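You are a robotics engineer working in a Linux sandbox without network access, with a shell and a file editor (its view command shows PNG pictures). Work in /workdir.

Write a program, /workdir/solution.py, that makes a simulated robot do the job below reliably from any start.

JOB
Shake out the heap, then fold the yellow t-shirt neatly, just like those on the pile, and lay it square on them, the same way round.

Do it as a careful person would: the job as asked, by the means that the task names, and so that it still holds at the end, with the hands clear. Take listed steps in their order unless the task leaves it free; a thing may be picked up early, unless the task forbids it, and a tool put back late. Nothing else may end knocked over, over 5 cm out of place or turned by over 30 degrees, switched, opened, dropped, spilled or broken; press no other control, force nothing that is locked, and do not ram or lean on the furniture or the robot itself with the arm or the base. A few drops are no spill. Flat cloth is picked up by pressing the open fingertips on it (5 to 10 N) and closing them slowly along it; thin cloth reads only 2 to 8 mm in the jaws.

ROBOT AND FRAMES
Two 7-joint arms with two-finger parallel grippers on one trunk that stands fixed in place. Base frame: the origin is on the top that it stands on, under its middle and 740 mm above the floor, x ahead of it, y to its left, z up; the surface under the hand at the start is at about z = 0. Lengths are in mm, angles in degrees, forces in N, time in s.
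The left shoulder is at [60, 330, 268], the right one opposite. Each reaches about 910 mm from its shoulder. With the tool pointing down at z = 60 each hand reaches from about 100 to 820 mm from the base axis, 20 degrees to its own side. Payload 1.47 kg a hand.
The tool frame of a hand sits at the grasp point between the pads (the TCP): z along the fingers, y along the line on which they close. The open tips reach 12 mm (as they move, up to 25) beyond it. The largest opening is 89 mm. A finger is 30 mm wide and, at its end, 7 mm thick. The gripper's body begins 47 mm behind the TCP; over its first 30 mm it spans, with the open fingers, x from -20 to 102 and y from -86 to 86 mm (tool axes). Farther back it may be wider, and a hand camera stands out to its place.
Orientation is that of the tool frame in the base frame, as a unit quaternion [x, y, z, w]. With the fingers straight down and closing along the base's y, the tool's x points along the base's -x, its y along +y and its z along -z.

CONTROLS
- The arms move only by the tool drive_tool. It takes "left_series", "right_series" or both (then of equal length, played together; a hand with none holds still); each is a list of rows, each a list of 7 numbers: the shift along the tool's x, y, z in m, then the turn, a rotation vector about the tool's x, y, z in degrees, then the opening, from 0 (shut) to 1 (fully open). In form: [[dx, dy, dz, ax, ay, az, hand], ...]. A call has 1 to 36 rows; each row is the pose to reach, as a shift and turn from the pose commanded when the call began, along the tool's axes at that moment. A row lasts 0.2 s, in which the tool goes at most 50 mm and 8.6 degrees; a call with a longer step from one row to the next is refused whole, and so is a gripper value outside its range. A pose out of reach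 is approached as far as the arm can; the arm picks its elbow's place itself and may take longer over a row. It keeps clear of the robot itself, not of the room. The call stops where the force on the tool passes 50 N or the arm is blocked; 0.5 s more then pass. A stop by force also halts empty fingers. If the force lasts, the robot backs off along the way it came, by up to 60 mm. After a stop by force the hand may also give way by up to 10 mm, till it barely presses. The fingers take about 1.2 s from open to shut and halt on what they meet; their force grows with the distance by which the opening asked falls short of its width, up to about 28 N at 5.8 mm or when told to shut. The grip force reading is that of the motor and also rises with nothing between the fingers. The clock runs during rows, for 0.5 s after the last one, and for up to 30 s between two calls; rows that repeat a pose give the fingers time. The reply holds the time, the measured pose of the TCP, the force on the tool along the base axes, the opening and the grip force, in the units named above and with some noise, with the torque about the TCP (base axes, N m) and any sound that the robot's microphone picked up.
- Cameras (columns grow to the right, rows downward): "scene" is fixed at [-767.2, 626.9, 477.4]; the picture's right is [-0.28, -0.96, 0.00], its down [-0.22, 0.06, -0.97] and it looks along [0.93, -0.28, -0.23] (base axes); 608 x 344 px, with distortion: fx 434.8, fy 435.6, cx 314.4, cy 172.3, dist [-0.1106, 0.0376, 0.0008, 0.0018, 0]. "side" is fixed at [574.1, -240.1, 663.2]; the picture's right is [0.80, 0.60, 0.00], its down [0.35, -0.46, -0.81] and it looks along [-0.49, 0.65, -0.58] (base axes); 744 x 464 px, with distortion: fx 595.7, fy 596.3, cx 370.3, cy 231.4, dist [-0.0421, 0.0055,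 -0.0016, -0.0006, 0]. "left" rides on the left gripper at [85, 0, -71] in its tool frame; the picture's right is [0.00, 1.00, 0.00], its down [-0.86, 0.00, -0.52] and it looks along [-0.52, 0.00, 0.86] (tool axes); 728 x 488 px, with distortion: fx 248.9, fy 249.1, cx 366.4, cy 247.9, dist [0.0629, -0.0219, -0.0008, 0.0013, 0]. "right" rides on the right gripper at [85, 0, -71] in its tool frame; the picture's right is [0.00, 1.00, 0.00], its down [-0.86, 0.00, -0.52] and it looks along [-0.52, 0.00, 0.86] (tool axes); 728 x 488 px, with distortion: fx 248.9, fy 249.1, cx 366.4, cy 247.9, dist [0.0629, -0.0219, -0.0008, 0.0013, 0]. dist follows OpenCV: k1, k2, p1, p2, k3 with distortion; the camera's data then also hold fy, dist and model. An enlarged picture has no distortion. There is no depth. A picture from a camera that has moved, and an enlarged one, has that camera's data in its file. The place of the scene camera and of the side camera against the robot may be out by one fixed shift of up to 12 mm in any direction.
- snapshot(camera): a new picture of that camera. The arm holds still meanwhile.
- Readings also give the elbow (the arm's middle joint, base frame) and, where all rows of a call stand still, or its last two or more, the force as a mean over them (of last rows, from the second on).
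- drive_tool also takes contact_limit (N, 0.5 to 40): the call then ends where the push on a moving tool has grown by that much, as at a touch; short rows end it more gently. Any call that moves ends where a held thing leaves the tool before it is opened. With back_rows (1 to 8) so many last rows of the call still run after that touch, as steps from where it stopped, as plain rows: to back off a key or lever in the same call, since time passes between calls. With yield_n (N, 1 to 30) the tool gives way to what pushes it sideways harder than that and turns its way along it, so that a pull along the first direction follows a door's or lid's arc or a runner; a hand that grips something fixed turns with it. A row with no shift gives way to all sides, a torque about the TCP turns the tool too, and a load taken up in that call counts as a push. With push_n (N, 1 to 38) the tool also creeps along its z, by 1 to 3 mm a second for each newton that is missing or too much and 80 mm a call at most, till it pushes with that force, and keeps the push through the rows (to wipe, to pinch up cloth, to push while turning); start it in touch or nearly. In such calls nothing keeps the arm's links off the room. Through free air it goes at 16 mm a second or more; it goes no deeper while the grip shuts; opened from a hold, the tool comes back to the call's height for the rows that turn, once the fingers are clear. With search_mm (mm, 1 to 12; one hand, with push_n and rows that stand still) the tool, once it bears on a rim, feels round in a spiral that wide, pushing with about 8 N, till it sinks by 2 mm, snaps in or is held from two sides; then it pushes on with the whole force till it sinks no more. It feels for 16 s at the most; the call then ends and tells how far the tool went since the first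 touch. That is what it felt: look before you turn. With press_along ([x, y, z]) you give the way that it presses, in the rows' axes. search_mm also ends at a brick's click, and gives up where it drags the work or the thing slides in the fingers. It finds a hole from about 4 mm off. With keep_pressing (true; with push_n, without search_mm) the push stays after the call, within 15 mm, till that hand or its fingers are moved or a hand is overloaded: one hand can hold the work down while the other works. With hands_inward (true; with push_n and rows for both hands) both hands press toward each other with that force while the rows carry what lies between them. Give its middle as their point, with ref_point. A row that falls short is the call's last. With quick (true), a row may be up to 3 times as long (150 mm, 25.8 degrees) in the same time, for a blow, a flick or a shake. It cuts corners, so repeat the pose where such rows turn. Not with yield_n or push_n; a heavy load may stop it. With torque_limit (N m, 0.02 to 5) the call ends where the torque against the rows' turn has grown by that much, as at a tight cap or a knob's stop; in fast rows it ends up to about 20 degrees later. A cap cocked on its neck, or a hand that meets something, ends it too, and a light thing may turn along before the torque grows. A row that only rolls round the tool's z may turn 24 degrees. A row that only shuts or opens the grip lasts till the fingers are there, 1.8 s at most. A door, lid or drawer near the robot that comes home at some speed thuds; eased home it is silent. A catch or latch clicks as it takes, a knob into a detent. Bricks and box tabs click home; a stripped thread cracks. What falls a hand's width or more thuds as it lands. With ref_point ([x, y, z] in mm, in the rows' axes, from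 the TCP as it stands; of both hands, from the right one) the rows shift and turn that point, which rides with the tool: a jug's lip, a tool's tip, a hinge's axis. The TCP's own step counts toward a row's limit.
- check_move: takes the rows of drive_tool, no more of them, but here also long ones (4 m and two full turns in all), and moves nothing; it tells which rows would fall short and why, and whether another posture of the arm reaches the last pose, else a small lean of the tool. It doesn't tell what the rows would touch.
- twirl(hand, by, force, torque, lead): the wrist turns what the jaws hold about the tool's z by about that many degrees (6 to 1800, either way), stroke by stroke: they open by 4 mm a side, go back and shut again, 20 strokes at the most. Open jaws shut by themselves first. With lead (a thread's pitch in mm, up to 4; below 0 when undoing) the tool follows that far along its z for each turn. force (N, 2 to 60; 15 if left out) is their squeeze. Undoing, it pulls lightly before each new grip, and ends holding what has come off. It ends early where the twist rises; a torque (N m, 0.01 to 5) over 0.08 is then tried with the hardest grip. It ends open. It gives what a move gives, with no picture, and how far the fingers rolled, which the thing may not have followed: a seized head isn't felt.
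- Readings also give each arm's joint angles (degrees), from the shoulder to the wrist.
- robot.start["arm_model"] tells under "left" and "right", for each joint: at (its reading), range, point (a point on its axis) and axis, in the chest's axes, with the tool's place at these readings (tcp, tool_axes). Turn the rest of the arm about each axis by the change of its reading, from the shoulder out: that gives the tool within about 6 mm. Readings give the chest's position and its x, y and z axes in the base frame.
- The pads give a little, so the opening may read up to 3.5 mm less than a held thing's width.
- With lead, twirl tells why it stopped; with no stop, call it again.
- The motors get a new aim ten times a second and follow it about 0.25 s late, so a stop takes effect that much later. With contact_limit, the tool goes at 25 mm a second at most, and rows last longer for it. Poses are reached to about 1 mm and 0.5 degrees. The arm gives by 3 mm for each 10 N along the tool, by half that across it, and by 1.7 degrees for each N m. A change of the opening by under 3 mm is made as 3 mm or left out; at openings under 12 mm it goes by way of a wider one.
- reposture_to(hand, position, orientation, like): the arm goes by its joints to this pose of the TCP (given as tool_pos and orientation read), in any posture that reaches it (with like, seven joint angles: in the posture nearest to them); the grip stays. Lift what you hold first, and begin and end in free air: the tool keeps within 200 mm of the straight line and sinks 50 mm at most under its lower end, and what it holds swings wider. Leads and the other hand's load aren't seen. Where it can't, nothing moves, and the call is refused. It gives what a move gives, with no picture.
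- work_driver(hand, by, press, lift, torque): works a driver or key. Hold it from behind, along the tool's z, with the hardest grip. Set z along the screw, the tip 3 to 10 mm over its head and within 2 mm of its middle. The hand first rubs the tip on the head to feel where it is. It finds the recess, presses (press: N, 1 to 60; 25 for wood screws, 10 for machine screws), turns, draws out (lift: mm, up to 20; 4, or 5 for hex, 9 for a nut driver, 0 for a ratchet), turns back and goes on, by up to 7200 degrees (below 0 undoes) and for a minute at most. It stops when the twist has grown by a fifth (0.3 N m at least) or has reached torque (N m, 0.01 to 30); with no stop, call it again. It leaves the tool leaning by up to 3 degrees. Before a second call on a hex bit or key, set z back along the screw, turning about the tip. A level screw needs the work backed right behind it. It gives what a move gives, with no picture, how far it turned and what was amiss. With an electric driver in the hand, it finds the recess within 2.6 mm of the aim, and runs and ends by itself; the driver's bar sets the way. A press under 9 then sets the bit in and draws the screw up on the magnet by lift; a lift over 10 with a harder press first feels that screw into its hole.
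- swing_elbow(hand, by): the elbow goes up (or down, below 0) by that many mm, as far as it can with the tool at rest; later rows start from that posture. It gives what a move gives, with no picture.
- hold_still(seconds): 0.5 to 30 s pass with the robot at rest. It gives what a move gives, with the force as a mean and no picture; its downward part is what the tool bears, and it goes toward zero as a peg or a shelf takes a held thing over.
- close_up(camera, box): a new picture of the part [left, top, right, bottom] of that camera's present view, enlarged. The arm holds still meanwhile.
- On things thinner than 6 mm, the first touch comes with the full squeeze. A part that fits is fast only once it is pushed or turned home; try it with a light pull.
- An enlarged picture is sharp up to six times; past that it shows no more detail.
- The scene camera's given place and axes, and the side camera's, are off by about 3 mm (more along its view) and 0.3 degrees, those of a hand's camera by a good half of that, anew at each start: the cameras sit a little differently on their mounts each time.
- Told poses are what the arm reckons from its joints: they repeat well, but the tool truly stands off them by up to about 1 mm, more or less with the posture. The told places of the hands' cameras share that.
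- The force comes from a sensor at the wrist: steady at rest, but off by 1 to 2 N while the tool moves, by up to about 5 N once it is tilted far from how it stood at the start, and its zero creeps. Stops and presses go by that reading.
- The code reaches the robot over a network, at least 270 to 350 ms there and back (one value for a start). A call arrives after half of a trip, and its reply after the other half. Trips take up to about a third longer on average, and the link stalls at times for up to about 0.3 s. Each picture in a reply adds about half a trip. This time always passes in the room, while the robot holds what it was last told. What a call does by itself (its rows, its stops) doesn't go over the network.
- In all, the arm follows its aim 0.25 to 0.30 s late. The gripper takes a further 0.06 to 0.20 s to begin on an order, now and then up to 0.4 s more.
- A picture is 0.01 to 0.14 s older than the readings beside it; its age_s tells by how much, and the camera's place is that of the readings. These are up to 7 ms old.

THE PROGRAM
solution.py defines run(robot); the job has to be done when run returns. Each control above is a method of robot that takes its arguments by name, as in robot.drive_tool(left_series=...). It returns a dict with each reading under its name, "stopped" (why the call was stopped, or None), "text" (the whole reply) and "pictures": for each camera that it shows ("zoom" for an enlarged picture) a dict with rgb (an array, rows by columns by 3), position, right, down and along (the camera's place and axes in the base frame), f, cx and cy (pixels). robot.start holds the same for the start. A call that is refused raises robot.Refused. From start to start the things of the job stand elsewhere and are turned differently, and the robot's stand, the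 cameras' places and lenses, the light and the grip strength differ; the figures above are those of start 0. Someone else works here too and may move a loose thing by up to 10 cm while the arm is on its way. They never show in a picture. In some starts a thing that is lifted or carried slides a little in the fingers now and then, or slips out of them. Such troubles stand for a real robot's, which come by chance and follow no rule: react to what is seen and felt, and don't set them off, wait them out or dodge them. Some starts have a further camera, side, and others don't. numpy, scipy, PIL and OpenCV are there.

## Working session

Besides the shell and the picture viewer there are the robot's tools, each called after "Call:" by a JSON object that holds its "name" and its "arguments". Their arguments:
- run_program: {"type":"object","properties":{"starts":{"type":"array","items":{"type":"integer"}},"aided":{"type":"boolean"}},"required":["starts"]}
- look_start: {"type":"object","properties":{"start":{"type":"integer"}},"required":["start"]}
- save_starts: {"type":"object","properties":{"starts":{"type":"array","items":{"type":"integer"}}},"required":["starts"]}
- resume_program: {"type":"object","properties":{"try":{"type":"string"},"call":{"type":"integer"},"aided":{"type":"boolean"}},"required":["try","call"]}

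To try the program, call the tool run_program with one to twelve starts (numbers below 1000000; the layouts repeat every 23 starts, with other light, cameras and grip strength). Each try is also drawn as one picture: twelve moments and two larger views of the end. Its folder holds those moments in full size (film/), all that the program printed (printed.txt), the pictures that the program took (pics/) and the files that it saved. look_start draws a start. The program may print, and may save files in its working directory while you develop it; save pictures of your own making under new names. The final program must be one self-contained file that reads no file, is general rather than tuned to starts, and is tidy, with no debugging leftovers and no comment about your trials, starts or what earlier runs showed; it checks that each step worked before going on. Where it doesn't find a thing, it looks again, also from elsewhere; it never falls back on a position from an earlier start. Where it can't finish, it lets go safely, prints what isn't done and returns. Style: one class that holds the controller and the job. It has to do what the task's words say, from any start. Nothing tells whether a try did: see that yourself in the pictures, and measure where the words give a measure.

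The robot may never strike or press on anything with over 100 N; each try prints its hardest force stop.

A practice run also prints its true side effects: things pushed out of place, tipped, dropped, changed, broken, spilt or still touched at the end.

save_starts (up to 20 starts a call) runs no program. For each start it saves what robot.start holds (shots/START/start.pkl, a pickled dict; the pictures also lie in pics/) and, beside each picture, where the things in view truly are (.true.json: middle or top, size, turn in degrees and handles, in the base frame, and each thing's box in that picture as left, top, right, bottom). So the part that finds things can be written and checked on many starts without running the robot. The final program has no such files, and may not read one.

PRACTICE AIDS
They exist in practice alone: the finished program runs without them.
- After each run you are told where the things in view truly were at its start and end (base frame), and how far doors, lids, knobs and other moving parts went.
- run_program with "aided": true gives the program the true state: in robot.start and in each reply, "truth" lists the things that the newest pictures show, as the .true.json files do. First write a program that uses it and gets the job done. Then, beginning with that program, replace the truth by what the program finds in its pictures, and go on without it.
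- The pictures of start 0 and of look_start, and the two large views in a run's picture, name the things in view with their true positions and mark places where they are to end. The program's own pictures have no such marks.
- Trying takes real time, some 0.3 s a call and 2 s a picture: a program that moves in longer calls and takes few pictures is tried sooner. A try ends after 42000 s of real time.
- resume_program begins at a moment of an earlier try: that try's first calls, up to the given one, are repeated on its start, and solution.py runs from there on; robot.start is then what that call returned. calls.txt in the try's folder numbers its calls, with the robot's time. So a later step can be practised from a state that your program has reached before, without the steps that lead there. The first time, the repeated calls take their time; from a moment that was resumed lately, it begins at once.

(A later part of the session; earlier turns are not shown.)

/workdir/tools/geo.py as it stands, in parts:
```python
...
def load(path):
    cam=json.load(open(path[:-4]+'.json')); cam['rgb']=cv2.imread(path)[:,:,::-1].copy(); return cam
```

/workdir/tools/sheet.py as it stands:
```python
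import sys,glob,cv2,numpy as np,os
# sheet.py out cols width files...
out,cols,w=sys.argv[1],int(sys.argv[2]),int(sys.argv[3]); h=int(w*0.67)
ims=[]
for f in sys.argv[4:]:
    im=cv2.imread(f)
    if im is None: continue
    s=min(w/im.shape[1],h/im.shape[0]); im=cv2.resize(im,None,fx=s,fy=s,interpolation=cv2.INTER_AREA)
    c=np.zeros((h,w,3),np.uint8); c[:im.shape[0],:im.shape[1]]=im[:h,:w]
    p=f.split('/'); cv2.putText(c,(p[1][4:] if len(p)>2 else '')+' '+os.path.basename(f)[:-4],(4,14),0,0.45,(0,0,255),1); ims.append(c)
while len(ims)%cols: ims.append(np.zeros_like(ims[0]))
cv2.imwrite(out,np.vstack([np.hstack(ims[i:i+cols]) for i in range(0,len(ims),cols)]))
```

```bash
cd /workdir && for i in 8 9 10 11 12 16; do echo "#### e$i"; cat exp/e$i.py; done; ls viz | head -100; cat shots/7/pics/*left*.true.json | head -c 3500
```

```text
#### e8
def run(robot):
    b=B(robot); b.grip={L:1,R:0.5}
    view(b,'home',False)
    take(b,{L:([533,361],aim(96,0)),R:([560,92],aim(96,0))})
    f=F([216,178],10); hw=134
    def at(u,z,t=0): return {L:T(f(u,hw,z),lean(100,10,t)),R:T(f(u,-hw,z),lean(100,40,t*0.5+10))}
    mv(b,[at(320,100),at(200,270),at(70,440,-10)],'hang'); tr(b)
    mv(b,[at(70,480,-10),at(70,410,-10),at(70,410,-10),at(70,480,-10),at(70,480,-10),at(70,410,-10),at(70,410,-10),at(60,450,-10)],'shaken',step=140,quick=True); tr(b)
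    b.snap('scene')
    mv(b,[at(-15,425,-25),at(20,370,-20)|{'step':30},at(350,62)|{'step':35},at(393,10,10)|{'step':20}],'laid'); tr(b)
    drop(b,[L,R],f.u); view(b,'flat')
#### e9
def run(robot):
    b=B(robot); b.grip={L:1,R:0.35}
    f=F([214,159],12.3); g=F([216,175],10)
    take(b,{L:(f(390,-140),aim(12,20)),R:(f(62,-143),aim(12,0))},w=34,z=0)
    def at(f,v,z,t=0,k=0): return {L:T(f(390,v,z),pose(f.th,20,t)),R:T(f(62,v,z),pose(f.th,0,t*0.7+k))}
    mv(b,[at(f,-110,90),at(g,-50,230,0,10),at(g,-90,370,0,15)],'hang'); tr(b)
    b.call('hold_still',seconds=0.5); b.snap('scene')
    mv(b,[at(g,-172,335,0,10),at(g,-160,285,0,10)|{'step':25},at(g,40,95,5,15)|{'step':35},at(g,100,42,10,15)|{'step':20}],'laid'); tr(b)
    mv(b,[at(g,88,38,10,15)|{'step':12},at(g,72,28,10,15)|{'step':12},at(g,62,14,10,15)|{'step':12}],'fold'); tr(b); b.snap(L); b.snap(R)
    drop(b,[L,R],-g.v); view(b,'left flap')
#### e10
def run(robot):
    b=B(robot); b.grip={L:.25,R:0.25}
    f=F([213,154],8.5)
    b.go(R,[300,60,220],aim(0,0)); log(b,'r')
    view(b,'right flap')
    vc=14
    take(b,{L:(f(398,vc+66),aim(98,0)),R:(f(398,vc-66),lean(-82,0,15))},w=36)
    def at(a,t):
        c,s=np.cos(np.radians(a)),np.sin(np.radians(a))
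        return {L:T(f(228+170*c,vc+66,8+140*s+a/10),lean(98,8,t)),R:T(f(228+170*c,vc-66,8+140*s+a/10),lean(-82,15,max(t,15))),'step':30}
    mv(b,[at(20,0),at(45,0),at(70,0),at(95,0),at(120,10),at(145,20),at(165,30),at(177,35)],'half'); tr(b); b.snap('scene')
    drop(b,[L,R],-f.u,0.25); view(b,'halved')
#### e11
def run(robot):
    b=B(robot); b.grip={L:1,R:0.25}
    f=F([222,180],8.3)
    take(b,{L:((236,255),lean(80,188,12)),R:((250,110),lean(-64,188,0))},w=40,n=1); b.snap(L); b.snap(R)
    def at(u,z,t): return {L:T(f(u,73,z),lean(86,188,t)),R:T(f(u,-73,z),lean(-70,180,t*0.8))}
    mv(b,[at(25,60,12),at(15,150,15),at(10,235,20)],'lifted',step=30); tr(b); b.snap(L); b.snap(R)
    c=own(b); uh=float(np.mean((c[:2]-f.o)@f.u)); print('hem u',uh)
    ue=uh+25
    mv(b,[at(ue-200,215,25),at(ue-130,175,30),at(ue-60,110,35),at(ue-15,50,42),at(ue,22,45)|{'step':12}],'over',step=30); tr(b); b.snap(L); b.snap(R); b.snap('scene')
    drop(b,[L,R],f.u,0.25); view(b,'halved')
#### e12
def run(robot):
    b=B(robot); b.grip={L:0,R:0}
    f=F([222,180],8.3)
    def at(u,z,t): return {L:T(f(u,73,z),lean(86,198,t)),R:T(f(u,-73,z),lean(-70,138,t*0.85))}
    ue=262
    mv(b,[at(ue-25,65,40),at(ue-8,40,42),at(ue,24,42)|{'step':10}],'over',step=20); tr(b); b.snap(L); b.snap(R); b.snap('scene')
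    drop(b,[L,R],f.u,0.25); view(b,'halved')
#### e16
def run(robot):
    b=B(robot); b.grip={L:1,R:0.25}
    def shots():
        b.snap('scene'); b.snap(L)
    take(b,{L:((398,302),pose(4,0,-15)),R:((405,112),pose(12,0,20))},w=52,n=1,z=6)
    def at(c,th,z,tl,t2,half=93):
        f=F(c,th); return {L:T(f(0,half,z),pose(th,0,tl)),R:T(f(0,-half,z),pose(th+8,0,t2))}
    mv(b,[at([401,207],4,70,-15,25)],'up',step=20); shots()
    mv(b,[at([401,207],4,150,-15,30)],'up',step=25); shots(); tr(b)
    mv(b,[at([356,476],-4,150,0,40)],'over',step=30); shots()
    mv(b,[at([356,476],-4,95,3,40)],step=20); shots()
    mv(b,[at([356,476],-4,55,5,40)],'placed',step=15); shots(); tr(b)
    mv(b,[{L:(None,None,0.4),R:(None,None,0.3)}])
    mv(b,[{L:(b.pos(L)+[0,0,20],),R:(b.pos(R)+[0,-25,15],)},{L:(b.pos(L)+[0,0,90],),R:(b.pos(R)+[0,-100,90],)}])
    goto(b,R,[560,40,300],aim(118,62)); b.go(R,g=1)
    pileview(b); watch(b)
a.png
b.png
m_left.png
m_scene.png
m_side.png
o.png
s.png
t.png
{"time_s": 0.0, "things": [{"name": "yellow t-shirt", "centre": [266.0, 172.0, 28.0], "corners": [[267.0, 60.0, 11.0], [388.0, 142.0, 8.0], [255.0, 272.0, 38.0], [164.0, 236.0, 13.0]], "top_z": 73.0, "own_corners": [[201.0, 181.0, 2.0], [242.0, 99.0, 2.0], [276.0, 76.0, 1.0], [210.0, 247.0, 1.0]], "lies_open": 0.2, "neck": [368.0, 167.0, 2.0], "box": [38, 16, 219, 192]}, {"name": "address label", "centre": [495.0, -10.0, 75.0], "size": [76.0, 114.0, 0.0], "yaw": -90.0, "tilt": 0, "foot_top_z": [75.0, 76.0], "box": [28, 234, 113, 290]}, {"name": "label feeder", "centre": [521.0, -10.0, 38.0], "size": [120.0, 118.0, 75.0], "yaw": -90.0, "tilt": 0, "foot_top_z": [0.0, 75.0], "box": [31, 231, 160, 300]}, {"name": "folded yellow t-shirt", "centre": [365.0, 474.0, 31.0], "size": [189.0, 229.0, 21.0], "yaw": -89.0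, "tilt": 0, "foot_top_z": [21.0, 42.0], "box": [293, 102, 412, 241]}, {"name": "brown carton left top flap", "centre": [382.0, -175.0, 8.0], "handles": [[415.0, -175.0, 8.0]], "moves": "turns", "axis": [0.0, 1.0, -0.03], "pivot": [342.0, -175.0, 8.0], "now": 0.0, "shut_open": [90.0, 0.0], "box": [-64, 163, 40, 212]}, {"name": "folded yellow t-shirt", "centre": [371.0, 474.0, 10.0], "size": [189.0, 229.0, 21.0], "yaw": -89.0, "tilt": 0, "foot_top_z": [-2.0, 22.0], "box": [317, 101, 397, 105]}, {"name": "brown carton front top flap", "centre": [386.0, -205.0, 2.0], "handles": [[419.0, -205.0, 2.0]], "moves": "turns", "axis": [0.0, -1.0, 0.0], "pivot": [346.0, -205.0, 2.0], "now": 0.0, "shut_open": [90.0, 0.0], "box": [-63, 165, 43, 212]}, {"name": "brown carton left wall", "centre": [295.0, -175.0, 8.0], "moves": "turns", "axis": [-1.0, 0.0, 0.0], "pivot": [295.0, -255.0, 10.0], "now": 2.0, "shut_open": [90.0, 0.0], "box": [-65, 96, 13, 170]}, {"name": "brown carton", "centre": [295.0, -205.0, 2.0], "size": [220.0, 101.0, 4.0], "yaw": -90.0, "tilt": 0, "foot_top_z": [0.0, 4.0], "box": [-30, 93, 18, 167]}, {"name": "brown carton left bottom flap", "centre": [207.0, -175.0, 8.0], "handles": [[175.0, -201.0, 9.0]], "moves": "turns", "axis": [0.0, -1.0, 0.03], "pivot": [248.0, -175.0, 8.0], "now": 0.0, "shut_open": [90.0, 0.0], "box": [-55, 36, -13, 111]}, {"name": "brown carton front bottom flap", "centre": [204.0, -205.0, 2.0], "handles": [[171.0, -169.0, 2.0]], "moves": "turns", "axis": [0.0, 1.0, 0.0], "pivot": [244.0, -205.0, 2.0], "now": 0.0, "shut_open": [90.0, 0.0], "box": [-55, 33, -12, 108]}]}
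```

View /workdir/start0/pics/000_side.png

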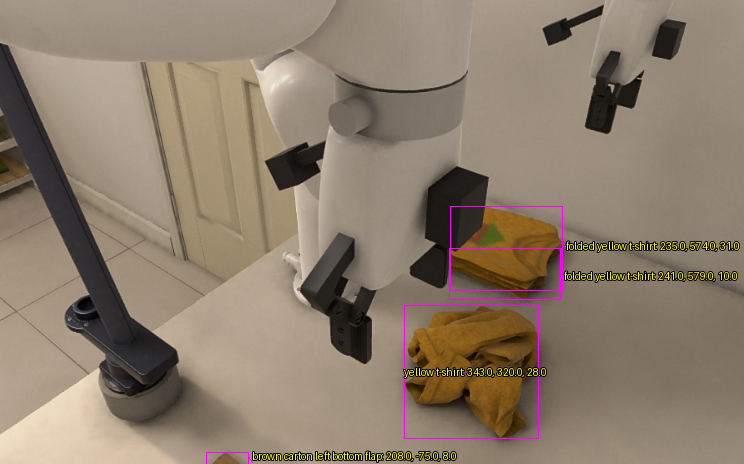

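View /workdir/start0/pics/000_scene.png

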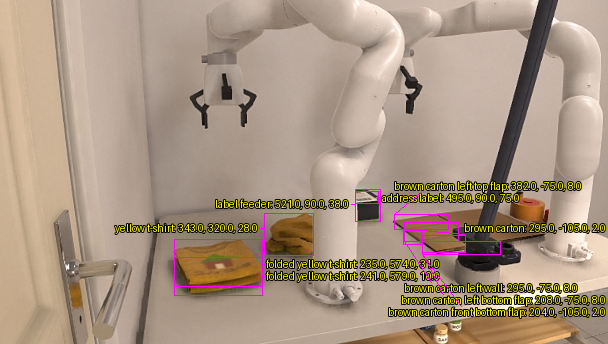

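```bash
cd /workdir && for r in 004_start7 004_start8 005_start7 006_start7 010_start7 013_start7 015_start7 018_start7; do echo $r $(ls runs/$r/pics/*.png | xargs -n1 basename | tr '\n' ' '); done; cat runs/004_start7/printed.txt | cut -c1-260; cat runs/004_start8/printed.txt | cut -c1-260
```

```text
004_start7 000_left.png 000_right.png 000_scene.png 000_side.png 003_left.png 004_right.png 016_right.png 018_right.png 021_right.png 023_right.png 034_left.png 036_left.png 038_left.png 041_left.png 043_scene.png 044_side.png 045_left.png 046_right.png
004_start8 000_left.png 000_right.png 000_scene.png 000_side.png 003_left.png 004_right.png 016_right.png 018_right.png 020_right.png 023_right.png 033_left.png 035_left.png 038_left.png 040_left.png 043_scene.png 044_side.png 045_left.png 046_right.png
005_start7 048_right.png 055_left.png 056_zoom.png 057_scene.png 063_left.png 066_left.png 067_right.png 068_scene.png
006_start7 070_scene.png 077_left.png 078_zoom.png 079_scene.png
010_start7 082_scene.png 091_scene.png 097_zoom.png
013_start7 099_zoom.png 105_scene.png 108_left.png 109_right.png 114_zoom.png
015_start7 132_zoom.png
018_start7 160_zoom.png
[1 5.8s real 4] home stop=None l [399.8, 250.2, 380.4] F[0.3, 0.0, 0.3] w88.8 g0.2 | r [430.3, -249.7, 400.2] F[0.2, 0.3, -0.1] w88.8 g0.0
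   T {'centre': [266.0, 172.0, 28.0], 'corners': [[267.0, 60.0, 11.0], [388.0, 142.0, 8.0], [255.0, 272.0, 38.0], [164.0, 236.0, 13.0]], 'top_z': 73.0, 'own_corners': [[201.0, 181.0, 2.0], [242.0, 99.0, 2.0], [276.0, 76.0, 1.0], [210.0, 247.0, 1.0]], 'lies_ope
   Q [-4.5, -24.7, 13.3, 115.0, 5.3, 89.2, 7.6] [-15.1, 312.0, 555.9] [-4.5, -18.2, 13.2, 106.5, 4.1, 91.1, 8.3] [18.0, -315.0, 561.9] []
[5 10.7s real 14] down stop=None l [265.9, 171.6, 45.5] F[0.0, 0.1, 3.0] w53.6 g0.0 | r [430.2, -249.7, 400.2] F[0.1, 0.2, 0.0] w88.8 g0.0
   T {'centre': [265.0, 171.0, 18.0], 'corners': [[267.0, 60.0, 12.0], [387.0, 140.0, 10.0], [234.0, 270.0, 6.0], [164.0, 236.0, 13.0]], 'top_z': 62.0, 'own_corners': [[199.0, 180.0, 2.0], [239.0, 96.0, 2.0], [276.0, 77.0, 1.0], [210.0, 247.0, 1.0]], 'lies_ope
   Q [7.7, -20.8, 37.0, 170.1, 26.3, 29.3, 19.5] [-9.0, 307.1, 557.1] [-4.4, -18.2, 13.2, 106.5, 4.1, 91.1, 8.2] [18.0, -315.0, 561.9] []
[6 13.3s real 61] closed stop=None l [266.0, 170.7, 46.0] F[0.2, 0.1, 5.0] w10.0 g24.4 | r [430.2, -249.8, 400.3] F[0.1, 0.2, 0.0] w88.8 g0.1
[7 18.2s real 128] hang stop=None l [419.9, 179.3, 759.7] F[0.3, -0.1, -0.1] w8.8 g21.8 | r [430.2, -249.7, 400.2] F[0.1, 0.3, 0.0] w88.8 g0.0
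   T {'centre': [465.0, 170.0, 596.0], 'corners': [[539.0, 112.0, 568.0], [544.0, 206.0, 450.0], [397.0, 254.0, 476.0], [411.0, 118.0, 576.0]], 'top_z': 771.0, 'own_corners': [[419.0, 113.0, 568.0], [464.0, 145.0, 669.0], [527.0, 115.0, 558.0], [432.0, 235.0, 
   Q [5.4, -28.8, 8.7, 81.7, 8.7, 66.6, -3.3] [-36.1, 331.0, 549.9] [-4.4, -18.2, 13.2, 106.5, 4.1, 91.1, 8.2] [18.0, -315.0, 561.9] []
(np.int64(3), array([418., 227., 391.]))
(np.int64(3), array([418., 229., 391.]))
(np.int64(3), array([417., 230., 391.]))
[11 26.0s real 206] pre stop=None l [419.7, 179.4, 759.0] F[0.6, -0.1, -0.4] w8.8 g22.0 | r [330.4, 95.6, 471.6] F[-0.3, -0.5, -0.3] w88.8 g0.0
   T {'centre': [461.0, 170.0, 594.0], 'corners': [[538.0, 120.0, 565.0], [539.0, 207.0, 447.0], [387.0, 255.0, 482.0], [408.0, 117.0, 576.0]], 'top_z': 770.0, 'own_corners': [[417.0, 112.0, 568.0], [463.0, 145.0, 668.0], [526.0, 121.0, 555.0], [416.0, 230.0, 
   Q [5.3, -28.8, 8.7, 81.7, 8.7, 66.7, -3.3] [-36.1, 331.0, 549.9] [45.3, -29.6, 17.3, 138.9, 47.1, 0.1, -38.1] [-22.1, -391.0, 547.0] []
   T {'centre': [461.0, 170.0, 594.0], 'corners': [[538.0, 120.0, 565.0], [539.0, 207.0, 447.0], [387.0, 255.0, 482.0], [408.0, 117.0, 576.0]], 'top_z': 770.0, 'own_corners': [[417.0, 112.0, 567.0], [463.0, 145.0, 668.0], [526.0, 122.0, 555.0], [416.0, 231.0, 
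   Q [5.3, -28.8, 8.7, 81.8, 8.7, 66.7, -3.3] [-36.1, 331.0, 549.9] [66.1, -7.6, 0.1, 125.8, 47.9, -11.2, -44.1] [65.1, -317.9, 565.0] []
   T {'centre': [463.0, 174.0, 594.0], 'corners': [[532.0, 111.0, 564.0], [549.0, 205.0, 450.0], [381.0, 247.0, 476.0], [408.0, 117.0, 576.0]], 'top_z': 770.0, 'own_corners': [[418.0, 113.0, 567.0], [464.0, 146.0, 668.0], [520.0, 115.0, 554.0], [424.0, 246.0, 
   Q [5.3, -28.8, 8.7, 81.8, 8.7, 66.7, -3.3] [-36.1, 331.0, 549.9] [80.1, 7.4, -28.8, 116.4, -27.0, -14.8, 27.7] [99.1, -251.8, 553.0] []
[17 35.7s real 306] closed stop=None l [419.7, 179.4, 758.7] F[0.4, 0.0, -0.2] w8.8 g21.5 | r [418.8, 234.0, 411.5] F[-0.3, -0.1, -0.3] w3.2 g24.1
   T {'centre': [462.0, 175.0, 594.0], 'corners': [[530.0, 108.0, 564.0], [547.0, 202.0, 449.0], [389.0, 231.0, 469.0], [408.0, 116.0, 576.0]], 'top_z': 770.0, 'own_corners': [[418.0, 112.0, 567.0], [464.0, 145.0, 668.0], [518.0, 113.0, 553.0], [438.0, 262.0, 
   Q [5.3, -28.8, 8.7, 81.8, 8.7, 66.7, -3.3] [-36.1, 331.0, 549.9] [79.9, 7.3, -28.6, 116.5, -27.0, -14.8, 27.7] [98.9, -253.0, 553.1] []
length 351.4680782091028
[19 40.5s real 362] level stop=None l [420.4, 141.0, 680.0] F[0.4, -0.4, 0.1] w8.8 g21.9 | r [422.0, -139.5, 680.6] F[-0.2, -0.1, -0.3] w2.8 g24.9
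   T {'centre': [456.0, 35.0, 593.0], 'corners': [[460.0, -132.0, 659.0], [533.0, 83.0, 467.0], [410.0, 145.0, 651.0], [422.0, -139.0, 691.0]], 'top_z': 699.0, 'own_corners': [[445.0, -18.0, 635.0], [460.0, 69.0, 612.0], [468.0, 127.0, 473.0], [448.0, -125.0, 
   Q [11.5, -33.0, 7.1, 96.7, 14.1, 62.2, -10.8] [-54.9, 346.9, 542.0] [85.7, -40.5, -24.3, 94.6, -40.9, 71.5, 23.5] [70.0, -484.9, 521.8] []
[20 42.9s real 383] released stop=None l [420.3, 141.0, 679.9] F[0.4, -0.2, 0.4] w88.8 g0.1 | r [421.8, -138.6, 680.1] F[-0.1, -0.3, -0.6] w2.8 g24.9
   T {'centre': [442.0, -88.0, 442.0], 'corners': [[452.0, -207.0, 384.0], [532.0, -154.0, 413.0], [395.0, 20.0, 317.0], [354.0, 21.0, 308.0]], 'top_z': 698.0, 'own_corners': [[452.0, -207.0, 384.0], [405.0, -53.0, 215.0], [477.0, -48.0, 238.0], [446.0, -126.0
   Q [11.4, -33.1, 7.1, 96.8, 14.1, 62.2, -10.7] [-54.9, 346.9, 542.0] [85.6, -40.4, -24.3, 94.7, -40.9, 71.4, 23.6] [70.0, -484.9, 521.8] []
[21 45.1s real 401] hang2 stop=None l [400.3, 299.9, 560.1] F[0.4, -0.1, 0.3] w88.8 g0.0 | r [419.9, -180.0, 790.6] F[0.0, -0.1, -0.6] w2.8 g25.4
   T {'centre': [448.0, -152.0, 554.0], 'corners': [[401.0, -224.0, 462.0], [555.0, -193.0, 537.0], [480.0, -55.0, 403.0], [372.0, -133.0, 492.0]], 'top_z': 810.0, 'own_corners': [[377.0, -124.0, 493.0], [400.0, -122.0, 326.0], [459.0, -146.0, 351.0], [450.0, 
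   Q [13.8, -53.5, -12.6, 127.0, 15.8, 56.6, -31.5] [-136.0, 390.0, 484.0] [80.5, -31.8, -20.0, 76.3, -45.7, 74.7, 24.4] [58.9, -443.9, 543.0] []
(np.int64(1), array([ 399., -149.,  325.]))
(np.int64(1), array([ 399., -152.,  325.]))
(np.int64(1), array([ 401., -148.,  325.]))
[25 52.3s real 452] pre stop=None l [309.7, -18.4, 405.1] F[0.5, 0.4, 0.6] w88.8 g0.0 | r [420.0, -179.9, 790.5] F[0.0, -0.2, -0.6] w2.8 g24.7
   T {'centre': [448.0, -162.0, 554.0], 'corners': [[413.0, -242.0, 456.0], [559.0, -185.0, 539.0], [476.0, -71.0, 398.0], [375.0, -138.0, 491.0]], 'top_z': 810.0, 'own_corners': [[381.0, -128.0, 493.0], [401.0, -147.0, 325.0], [454.0, -172.0, 351.0], [450.0, 
   Q [56.4, -43.0, 9.1, 160.0, 44.0, -9.2, -34.7] [-36.1, 460.0, 517.9] [80.5, -31.8, -20.0, 76.3, -45.7, 74.7, 24.4] [58.9, -443.9, 543.0] []
   T {'centre': [448.0, -162.0, 554.0], 'corners': [[413.0, -242.0, 456.0], [559.0, -185.0, 539.0], [476.0, -71.0, 399.0], [375.0, -138.0, 491.0]], 'top_z': 810.0, 'own_corners': [[381.0, -128.0, 493.0], [401.0, -147.0, 325.0], [454.0, -172.0, 351.0], [450.0, 
   Q [82.8, -18.7, -19.0, 149.7, 27.8, -25.6, -27.8] [71.0, 379.0, 561.0] [80.5, -31.8, -20.0, 76.3, -45.7, 74.7, 24.4] [58.9, -443.9, 543.0] []
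   T {'centre': [449.0, -167.0, 554.0], 'corners': [[402.0, -245.0, 457.0], [559.0, -179.0, 539.0], [501.0, -94.0, 403.0], [378.0, -133.0, 491.0]], 'top_z': 810.0, 'own_corners': [[386.0, -125.0, 492.0], [413.0, -163.0, 324.0], [451.0, -179.0, 352.0], [450.0, 
   Q [93.6, -1.1, -38.9, 139.3, 1.1, -28.7, -1.5] [91.0, 293.0, 562.1] [80.5, -31.8, -20.0, 76.3, -45.7, 74.7, 24.4] [58.9, -443.9, 543.0] []
[31 63.4s real 535] closed stop=None l [404.1, -149.8, 345.0] F[0.1, 0.2, 0.5] w4.4 g5.0 | r [420.0, -180.0, 790.4] F[0.0, -0.4, -0.5] w2.8 g25.2
   T {'centre': [447.0, -173.0, 553.0], 'corners': [[377.0, -244.0, 452.0], [560.0, -183.0, 540.0], [509.0, -132.0, 417.0], [387.0, -125.0, 491.0]], 'top_z': 809.0, 'own_corners': [[395.0, -118.0, 493.0], [412.0, -162.0, 338.0], [452.0, -185.0, 352.0], [450.0,
   Q [93.5, -1.2, -38.8, 139.4, 0.9, -28.7, -1.4] [91.0, 293.0, 562.1] [80.5, -31.8, -20.0, 76.3, -45.7, 74.7, 24.4] [58.9, -443.9, 543.0] []
length 446.7057308788415
[33 68.2s real 573] level stop=None l [419.1, 212.0, 601.1] F[0.3, 0.0, 0.1] w4.4 g5.1 | r [419.3, -214.4, 600.2] F[-0.1, 0.0, 0.1] w2.8 g24.9
   T {'centre': [445.0, 5.0, 484.0], 'corners': [[420.0, -214.0, 602.0], [457.0, -202.0, 563.0], [453.0, 205.0, 583.0], [419.0, 214.0, 595.0]], 'top_z': 618.0, 'own_corners': [[404.0, 35.0, 383.0], [427.0, 207.0, 588.0], [456.0, 134.0, 294.0], [440.0, -204.0, 
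   Q [4.8, -37.9, 2.8, 106.8, 18.1, 69.3, -22.1] [-78.1, 339.1, 531.1] [82.5, -51.9, -26.2, 105.2, -40.0, 79.1, 19.3] [57.1, -533.0, 486.0] []
[1 6.2s real 4] home stop=None l [399.8, 249.8, 380.0] F[0.2, 0.1, 0.0] w88.8 g0.1 | r [430.0, -250.3, 399.3] F[0.1, 0.1, 0.0] w88.8 g0.0
   T {'centre': [315.0, 195.0, 28.0], 'corners': [[288.0, 86.0, 11.0], [426.0, 135.0, 8.0], [329.0, 294.0, 38.0], [232.0, 282.0, 13.0]], 'top_z': 73.0, 'own_corners': [[254.0, 219.0, 2.0], [273.0, 129.0, 2.0], [301.0, 99.0, 1.0], [279.0, 281.0, 1.0]], 'lies_op
   Q [-12.3, -25.8, 19.0, 115.2, 8.1, 89.4, 4.7] [-17.0, 296.0, 553.1] [6.0, -17.6, 4.9, 106.6, 1.5, 91.0, 10.9] [20.8, -330.1, 563.1] []
[5 11.0s real 14] down stop=None l [316.2, 193.8, 45.8] F[-0.1, 0.2, 2.6] w53.5 g0.3 | r [429.9, -250.3, 399.3] F[-0.2, -0.2, 0.0] w88.8 g0.0
   T {'centre': [314.0, 193.0, 18.0], 'corners': [[290.0, 85.0, 12.0], [430.0, 152.0, 2.0], [309.0, 297.0, 6.0], [232.0, 281.0, 13.0]], 'top_z': 61.0, 'own_corners': [[253.0, 219.0, 2.0], [270.0, 128.0, 2.0], [301.0, 99.0, 1.0], [279.0, 281.0, 1.0]], 'lies_ope
   Q [-6.7, -13.8, 39.0, 164.4, 18.8, 28.0, 15.0] [33.9, 294.0, 562.1] [6.0, -17.7, 4.9, 106.7, 1.5, 91.0, 10.7] [20.8, -330.1, 563.1] []
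[6 13.7s real 57] closed stop=None l [315.7, 194.1, 46.2] F[0.3, 0.4, 4.2] w11.1 g28.0 | r [430.0, -250.4, 399.3] F[0.2, 0.1, 0.0] w88.8 g0.1
[7 18.5s real 115] hang stop=None l [422.8, 179.4, 758.6] F[1.3, -1.1, -0.6] w10.5 g26.5 | r [430.0, -250.4, 399.3] F[0.2, 0.0, 0.0] w88.8 g0.0
   T {'centre': [461.0, 168.0, 599.0], 'corners': [[513.0, 80.0, 571.0], [547.0, 192.0, 458.0], [431.0, 264.0, 487.0], [384.0, 152.0, 574.0]], 'top_z': 773.0, 'own_corners': [[389.0, 147.0, 560.0], [458.0, 149.0, 661.0], [504.0, 87.0, 560.0], [432.0, 219.0, 39
   Q [-2.3, -28.7, 11.8, 80.8, 14.2, 67.9, -6.4] [-35.1, 315.1, 550.0] [6.0, -17.6, 4.9, 106.6, 1.5, 91.0, 10.7] [20.8, -330.1, 563.1] []
(np.int64(3), array([423., 223., 399.]))
(np.int64(3), array([426., 223., 399.]))
(np.int64(3), array([425., 223., 399.]))
[11 25.9s real 189] pre stop=None l [423.0, 179.5, 757.9] F[1.4, -1.1, -0.8] w10.5 g26.7 | r [336.6, 89.9, 479.9] F[0.0, 0.3, 0.2] w88.8 g0.0
   T {'centre': [459.0, 169.0, 598.0], 'corners': [[509.0, 81.0, 569.0], [545.0, 192.0, 456.0], [428.0, 267.0, 488.0], [381.0, 149.0, 575.0]], 'top_z': 773.0, 'own_corners': [[386.0, 144.0, 561.0], [457.0, 149.0, 661.0], [500.0, 88.0, 558.0], [425.0, 223.0, 39
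   Q [-2.3, -28.7, 11.9, 80.8, 14.2, 68.0, -6.3] [-35.1, 315.1, 550.0] [49.8, -30.1, 10.2, 140.6, 27.8, -0.8, -22.3] [-13.1, -401.9, 546.9] []
   T {'centre': [459.0, 169.0, 598.0], 'corners': [[509.0, 80.0, 569.0], [545.0, 192.0, 456.0], [428.0, 267.0, 488.0], [381.0, 149.0, 575.0]], 'top_z': 773.0, 'own_corners': [[386.0, 144.0, 561.0], [457.0, 149.0, 661.0], [500.0, 88.0, 558.0], [425.0, 223.0, 39
   Q [-2.3, -28.7, 11.9, 80.8, 14.2, 68.0, -6.3] [-35.1, 315.1, 550.0] [58.7, -8.7, 2.9, 128.1, 27.0, -10.3, -24.5] [61.9, -322.1, 566.0] []
   T {'centre': [461.0, 176.0, 599.0], 'corners': [[488.0, 73.0, 567.0], [558.0, 199.0, 459.0], [404.0, 282.0, 493.0], [387.0, 147.0, 573.0]], 'top_z': 773.0, 'own_corners': [[393.0, 144.0, 559.0], [458.0, 151.0, 661.0], [482.0, 84.0, 556.0], [432.0, 262.0, 40
   Q [-2.3, -28.7, 11.9, 80.8, 14.2, 68.0, -6.3] [-35.1, 315.1, 550.0] [53.6, 5.5, 4.6, 117.7, 7.7, -13.5, -7.2] [104.0, -262.9, 555.0] []
[17 34.2s real 270] closed stop=None l [423.0, 179.5, 757.8] F[1.1, -1.0, -1.1] w10.5 g27.1 | r [427.4, 226.0, 418.2] F[0.0, 0.1, 0.4] w4.0 g27.9
   T {'centre': [461.0, 182.0, 598.0], 'corners': [[488.0, 79.0, 564.0], [570.0, 204.0, 458.0], [408.0, 287.0, 490.0], [388.0, 154.0, 572.0]], 'top_z': 772.0, 'own_corners': [[393.0, 153.0, 557.0], [458.0, 152.0, 660.0], [482.0, 90.0, 553.0], [447.0, 257.0, 40
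   Q [-2.3, -28.7, 11.9, 80.8, 14.2, 68.0, -6.3] [-35.1, 315.1, 550.0] [52.8, 5.5, 5.3, 117.9, 7.1, -13.6, -6.8] [105.1, -262.9, 555.0] []
length 342.79698073349476
[19 38.9s real 319] level stop=None l [420.0, 136.4, 680.3] F[1.1, -1.3, -0.2] w10.1 g26.0 | r [420.1, -136.6, 681.5] F[-0.1, 0.1, -0.2] w4.0 g27.7
   T {'centre': [450.0, 23.0, 607.0], 'corners': [[470.0, -140.0, 553.0], [495.0, 111.0, 582.0], [405.0, 143.0, 646.0], [344.0, 25.0, 599.0]], 'top_z': 704.0, 'own_corners': [[434.0, -3.0, 646.0], [437.0, 67.0, 623.0], [466.0, 104.0, 489.0], [446.0, -121.0, 65
   Q [3.9, -33.9, 11.2, 96.9, 19.4, 62.4, -13.7] [-61.0, 327.9, 540.2] [79.1, -38.4, -22.3, 94.8, -35.9, 69.0, 20.9] [52.2, -474.9, 527.9] []
[20 41.3s real 339] released stop=None l [420.0, 136.4, 680.3] F[1.2, -1.3, 0.0] w88.8 g0.1 | r [420.5, -136.3, 681.3] F[0.0, 0.1, -0.5] w4.0 g27.9
   T {'centre': [452.0, -87.0, 467.0], 'corners': [[457.0, -215.0, 476.0], [530.0, -28.0, 323.0], [442.0, 39.0, 250.0], [364.0, -102.0, 361.0]], 'top_z': 702.0, 'own_corners': [[373.0, -39.0, 380.0], [445.0, 29.0, 244.0], [472.0, -115.0, 283.0], [447.0, -121.0
   Q [4.1, -33.8, 11.0, 96.9, 19.5, 62.4, -14.0] [-61.0, 327.9, 540.2] [79.2, -38.4, -22.4, 94.9, -35.9, 68.9, 20.9] [53.0, -475.0, 527.9] []
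[21 43.5s real 358] hang2 stop=None l [399.1, 300.7, 559.7] F[1.2, -1.3, -0.1] w88.8 g0.2 | r [420.2, -179.7, 790.3] F[0.2, 0.2, -0.3] w4.0 g28.1
   T {'centre': [458.0, -154.0, 580.0], 'corners': [[471.0, -269.0, 592.0], [544.0, -158.0, 458.0], [461.0, -65.0, 357.0], [364.0, -149.0, 472.0]], 'top_z': 814.0, 'own_corners': [[419.0, -97.0, 488.0], [471.0, -77.0, 343.0], [460.0, -176.0, 399.0], [452.0, -1
   Q [7.3, -52.8, -9.9, 127.0, 21.4, 58.0, -35.3] [-139.1, 364.8, 485.9] [73.5, -30.5, -18.3, 76.5, -40.5, 72.5, 22.4] [46.1, -436.0, 546.1] []
(np.int64(1), array([468., -97., 340.]))
(np.int64(1), array([ 456., -100.,  339.]))
(np.int64(1), array([455., -99., 340.]))
[25 50.1s real 415] pre stop=None l [345.8, 18.7, 419.6] F[1.1, -1.4, -0.1] w88.8 g0.2 | r [420.1, -179.9, 790.3] F[0.2, -0.2, -0.2] w4.0 g27.7
   T {'centre': [455.0, -162.0, 580.0], 'corners': [[502.0, -262.0, 593.0], [521.0, -112.0, 421.0], [445.0, -90.0, 353.0], [376.0, -197.0, 465.0]], 'top_z': 815.0, 'own_corners': [[407.0, -112.0, 486.0], [457.0, -98.0, 340.0], [457.0, -179.0, 400.0], [452.0, -
   Q [43.0, -46.0, 14.7, 157.3, 54.3, -2.4, -42.4] [-78.0, 440.0, 507.8] [73.5, -30.5, -18.3, 76.6, -40.5, 72.5, 22.4] [46.1, -436.0, 546.1] []
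   T {'centre': [455.0, -162.0, 579.0], 'corners': [[502.0, -263.0, 593.0], [521.0, -113.0, 420.0], [445.0, -89.0, 353.0], [377.0, -197.0, 465.0]], 'top_z': 814.0, 'own_corners': [[407.0, -112.0, 486.0], [457.0, -98.0, 340.0], [457.0, -179.0, 400.0], [452.0, -
   Q [76.7, -20.7, -17.4, 147.1, 39.4, -22.9, -38.5] [62.1, 389.0, 559.9] [73.5, -30.5, -18.3, 76.6, -40.5, 72.5, 22.4] [46.1, -436.0, 546.1] []
   T {'centre': [455.0, -162.0, 579.0], 'corners': [[502.0, -263.0, 593.0], [522.0, -112.0, 420.0], [447.0, -90.0, 353.0], [376.0, -197.0, 465.0]], 'top_z': 814.0, 'own_corners': [[407.0, -112.0, 486.0], [459.0, -98.0, 340.0], [458.0, -179.0, 400.0], [452.0, -
   Q [95.2, -4.8, -44.6, 138.4, 10.5, -25.4, -11.6] [96.2, 313.9, 563.1] [73.5, -30.5, -18.3, 76.6, -40.5, 72.5, 22.4] [46.1, -436.0, 546.1] []
[31 57.9s real 483] closed stop=None l [460.6, -101.0, 361.0] F[1.4, -1.4, -0.1] w2.3 g28.0 | r [420.2, -180.0, 790.2] F[0.0, 0.0, -0.4] w4.0 g28.1
   T {'centre': [457.0, -161.0, 579.0], 'corners': [[491.0, -266.0, 592.0], [536.0, -157.0, 430.0], [440.0, -81.0, 380.0], [368.0, -179.0, 471.0]], 'top_z': 814.0, 'own_corners': [[400.0, -112.0, 486.0], [458.0, -91.0, 342.0], [472.0, -176.0, 401.0], [452.0, -
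   Q [95.2, -4.9, -44.7, 138.6, 10.2, -25.5, -11.3] [96.1, 315.1, 563.0] [73.5, -30.5, -18.3, 76.6, -40.5, 72.5, 22.4] [46.1, -436.0, 546.1] []
length 438.2759404758605
[33 61.5s real 514] level stop=None l [420.8, 210.2, 600.1] F[0.8, -1.1, -0.5] w2.3 g27.9 | r [419.4, -209.9, 599.7] F[-0.1, 0.2, 0.0] w4.0 g27.8
   T {'centre': [443.0, 4.0, 509.0], 'corners': [[429.0, -204.0, 600.0], [455.0, -208.0, 580.0], [448.0, 212.0, 599.0], [400.0, 220.0, 607.0]], 'top_z': 635.0, 'own_corners': [[413.0, 70.0, 397.0], [409.0, 223.0, 586.0], [458.0, 105.0, 321.0], [442.0, -197.0, 
   Q [4.8, -38.0, 2.8, 107.4, 18.7, 68.5, -22.7] [-78.9, 339.2, 531.0] [77.2, -49.6, -25.5, 105.8, -35.6, 76.0, 17.0] [39.1, -523.1, 493.9] []
```

```bash
cd /workdir && python3 tools/sheet.py viz/s.png 4 480 runs/004_start7/pics/{003_left,016_right,018_right,021_right,034_left,036_left,043_scene,045_left}.png runs/005_start7/pics/{056_zoom,057_scene,068_scene}.png runs/006_start7/pics/078_zoom.png runs/010_start7/pics/{082_scene,097_zoom}.png runs/013_start7/pics/114_zoom.png runs/018_start7/pics/160_zoom.png
```

```text
(no output)
```

View /workdir/viz/s.png

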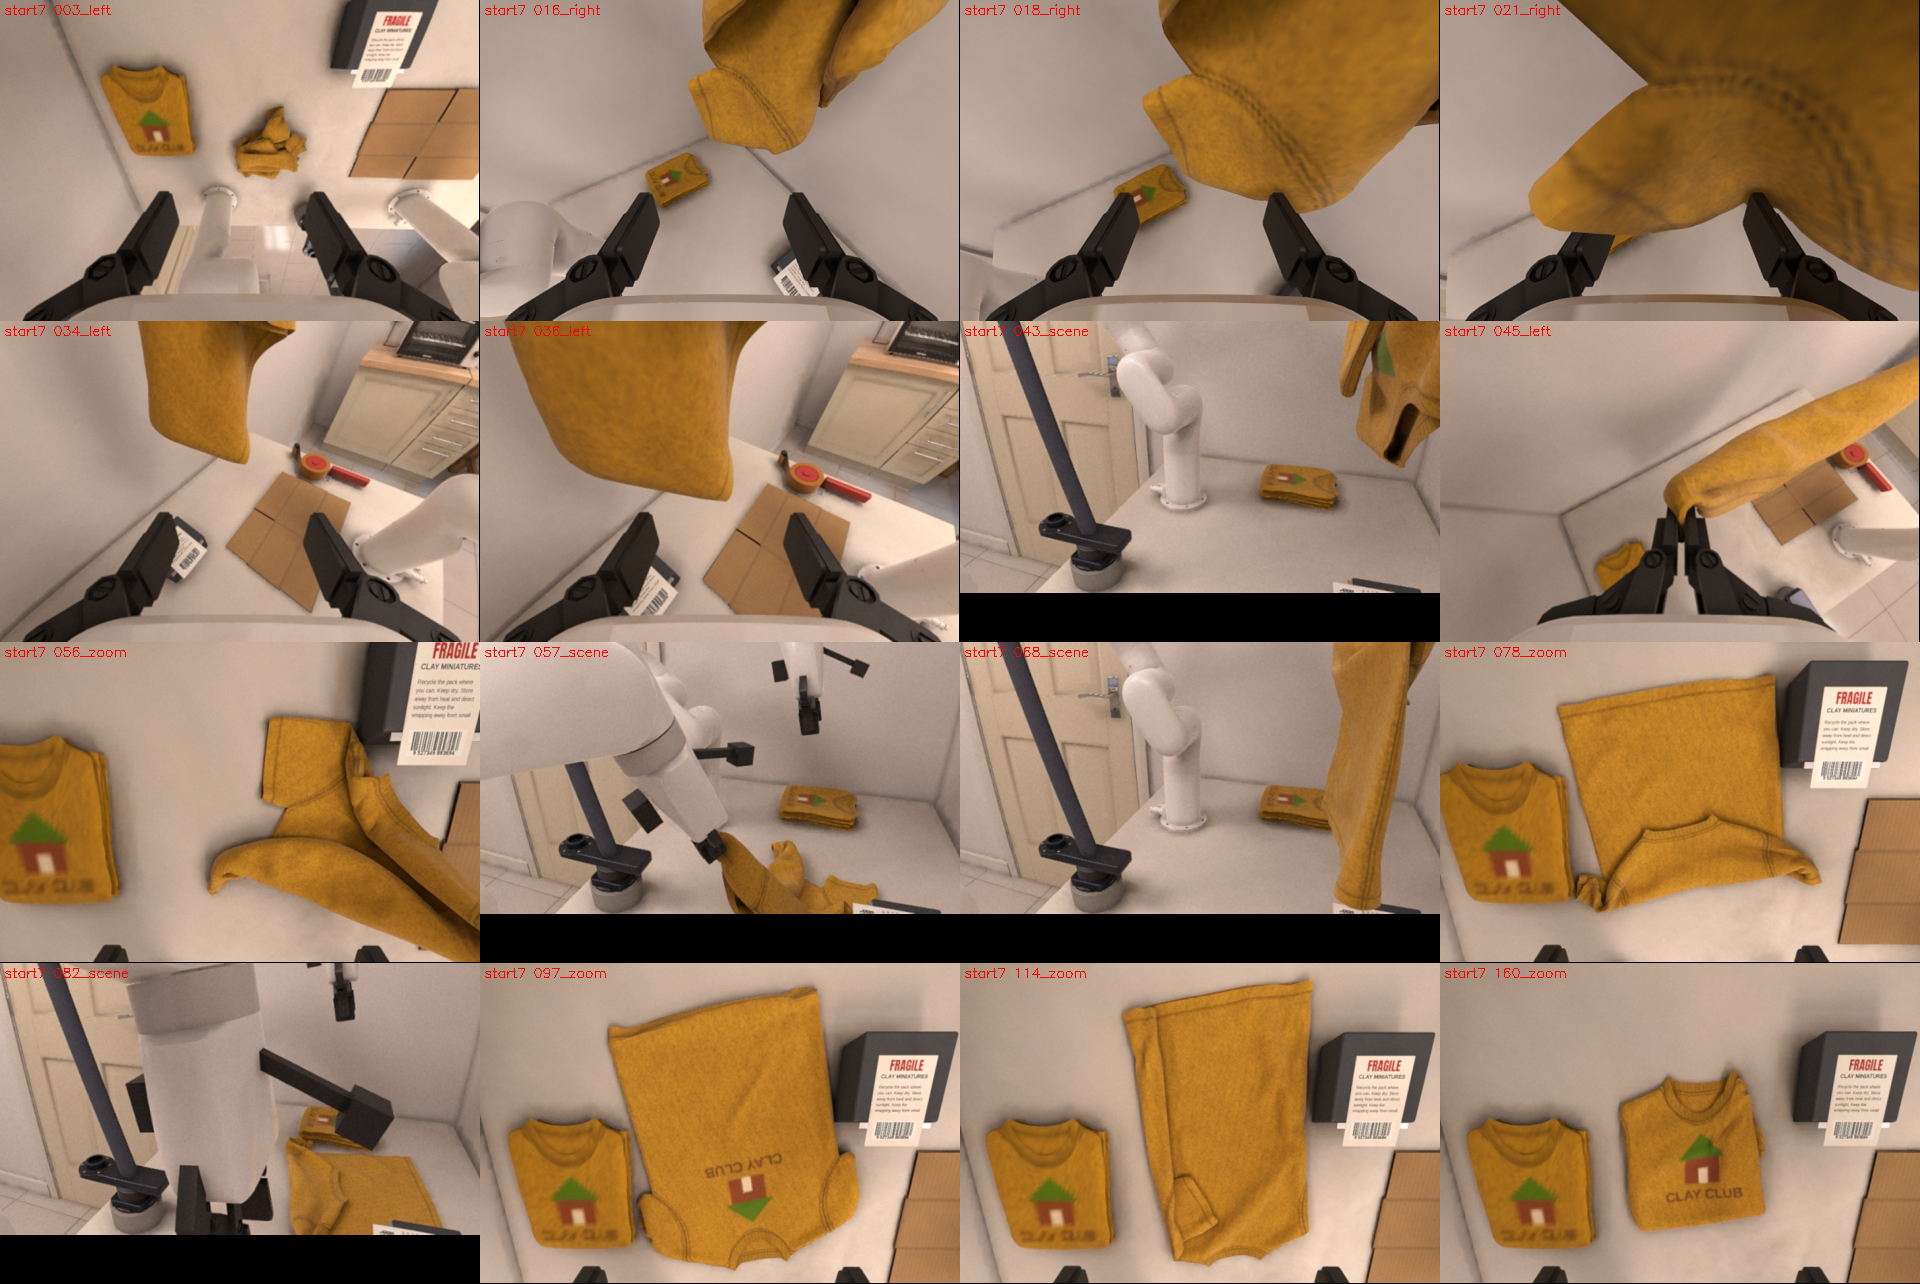

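```bash
cd /workdir && cat > tools/layouts.py <<'E'
import json,glob,numpy as np,pickle
def things(n):
    out={}
    for f in sorted(glob.glob(f'/workdir/shots/{n}/pics/*.true.json')):
        for t in json.load(open(f))['things']:
            k=t['name']
            if k.startswith('folded'): k+=' top' if t['centre'][2]>20 else ' low'
            out[k]=t
    return out
if __name__=='__main__':
    for n in range(23):
        t=things(n); st=pickle.load(open(f'/workdir/shots/{n}/start.pkl','rb'))
        p=t.get('folded yellow t-shirt top'); h=t['yellow t-shirt']; f=t.get('label feeder'); c=t.get('brown carton left wall')
        print(n,'pile',p and p['centre'][:2],p and p['yaw'],'heap',h['centre'][:2],'neckdir',int(np.degrees(np.arctan2(h['neck'][1]-h['centre'][1],h['neck'][0]-h['centre'][0]))),'feed',f and f['centre'][:2],'cart',c and c['centre'][:2],'L',np.round(st['left_tool_pos']).astype(int).tolist(),'R',np.round(st['right_tool_pos']).astype(int).tolist(),'side' in st['pictures'])
E
python3 tools/layouts.py; python3 tools/sheet.py viz/s.png 6 320 $(for n in $(seq 0 22); do echo shots/$n/pics/000_left.png; done)
```

```text
0 pile [235.0, 574.0] -82.0 heap [343.0, 320.0] neckdir -35 feed [521.0, 90.0] cart [295.0, -75.0] L [391, 522, 342] R [390, 30, 363] True
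1 pile [231.0, 581.0] -90.0 heap [294.0, 294.0] neckdir 0 feed [521.0, 90.0] cart [295.0, -75.0] L [437, 469, 276] R [390, 30, 328] True
2 pile [266.0, 489.0] -93.0 heap [246.0, 215.0] neckdir -18 feed [521.0, -10.0] cart [295.0, -175.0] L [405, 497, 314] R [390, 35, 294] True
3 pile [277.0, 376.0] -85.0 heap [260.0, 105.0] neckdir -3 feed [521.0, -110.0] cart [295.0, -275.0] L [436, 456, 364] R [459, 51, 260] True
4 pile [289.0, 577.0] -80.0 heap [296.0, 288.0] neckdir -28 feed [521.0, 90.0] cart [295.0, -75.0] L [407, 495, 318] R [463, 14, 329] True
5 pile [318.0, 478.0] -88.0 heap [245.0, 215.0] neckdir -15 feed [521.0, -10.0] cart [295.0, -175.0] L [441, 492, 298] R [386, 64, 339] True
6 pile [338.0, 601.0] -90.0 heap [263.0, 307.0] neckdir -5 feed [521.0, 90.0] cart [295.0, -75.0] L [371, 540, 351] R [384, 73, 345] True
7 pile [365.0, 474.0] -89.0 heap [266.0, 172.0] neckdir -2 feed [521.0, -10.0] cart [295.0, -175.0] L [329, 492, 367] R [463, 4, 298] True
8 pile [246.0, 481.0] -94.0 heap [315.0, 195.0] neckdir -17 feed [521.0, -10.0] cart [295.0, -175.0] L [398, 502, 331] R [455, 85, 289] True
9 pile [325.0, 374.0] -83.0 heap [260.0, 129.0] neckdir -26 feed [521.0, -110.0] cart [295.0, -275.0] L [409, 444, 309] R [390, 34, 298] True
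10 pile [177.0, 584.0] -96.0 heap [305.0, 305.0] neckdir -9 feed [521.0, 90.0] cart [295.0, -75.0] L [410, 502, 356] R [460, 51, 263] True
11 pile [282.0, 375.0] -85.0 heap [230.0, 109.0] neckdir -12 feed [521.0, -110.0] cart None L [294, 414, 308] R [463, 4, 343] True
12 pile [371.0, 363.0] -82.0 heap [233.0, 98.0] neckdir -10 feed [521.0, -110.0] cart None L [307, 384, 319] R [390, 35, 330] True
13 pile [251.0, 484.0] -95.0 heap [323.0, 189.0] neckdir -4 feed [521.0, -10.0] cart [295.0, -175.0] L [430, 469, 366] R [492, 67, 276] True
14 pile [251.0, 435.0] -96.0 heap [220.0, 157.0] neckdir -17 feed [521.0, -60.0] cart [295.0, -225.0] L [368, 410, 314] R [549, -330, 313] True
15 pile [325.0, 370.0] -87.0 heap [226.0, 111.0] neckdir -10 feed [521.0, -110.0] cart [295.0, -275.0] L [337, 414, 368] R [463, -5, 272] True
16 pile [297.0, 431.0] -87.0 heap [268.0, 178.0] neckdir -10 feed [521.0, -60.0] cart [295.0, -225.0] L [370, 431, 302] R [387, 58, 296] True
17 pile [329.0, 574.0] -80.0 heap [261.0, 304.0] neckdir 6 feed [521.0, 90.0] cart [295.0, -75.0] L [384, 513, 312] R [463, 13, 277] True
18 pile [270.0, 380.0] -90.0 heap [328.0, 137.0] neckdir -18 feed [521.0, -110.0] cart [295.0, -275.0] L [404, 430, 284] R [506, 19, 268] True
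19 pile [367.0, 390.0] -88.0 heap [341.0, 138.0] neckdir -21 feed [521.0, -110.0] cart [295.0, -275.0] L [366, 423, 367] R [390, 31, 320] True
20 pile [320.0, 371.0] -91.0 heap [263.0, 87.0] neckdir -23 feed [521.0, -110.0] cart None L [309, 440, 289] R [389, 46, 311] True
21 pile [349.0, 379.0] -96.0 heap [293.0, 126.0] neckdir -16 feed [521.0, -110.0] cart None L [257, 385, 358] R [463, 12, 354] True
22 pile [208.0, 573.0] -83.0 heap [340.0, 347.0] neckdir -20 feed [521.0, 90.0] cart [295.0, -75.0] L [332, 437, 368] R [454, 89, 269] True
```

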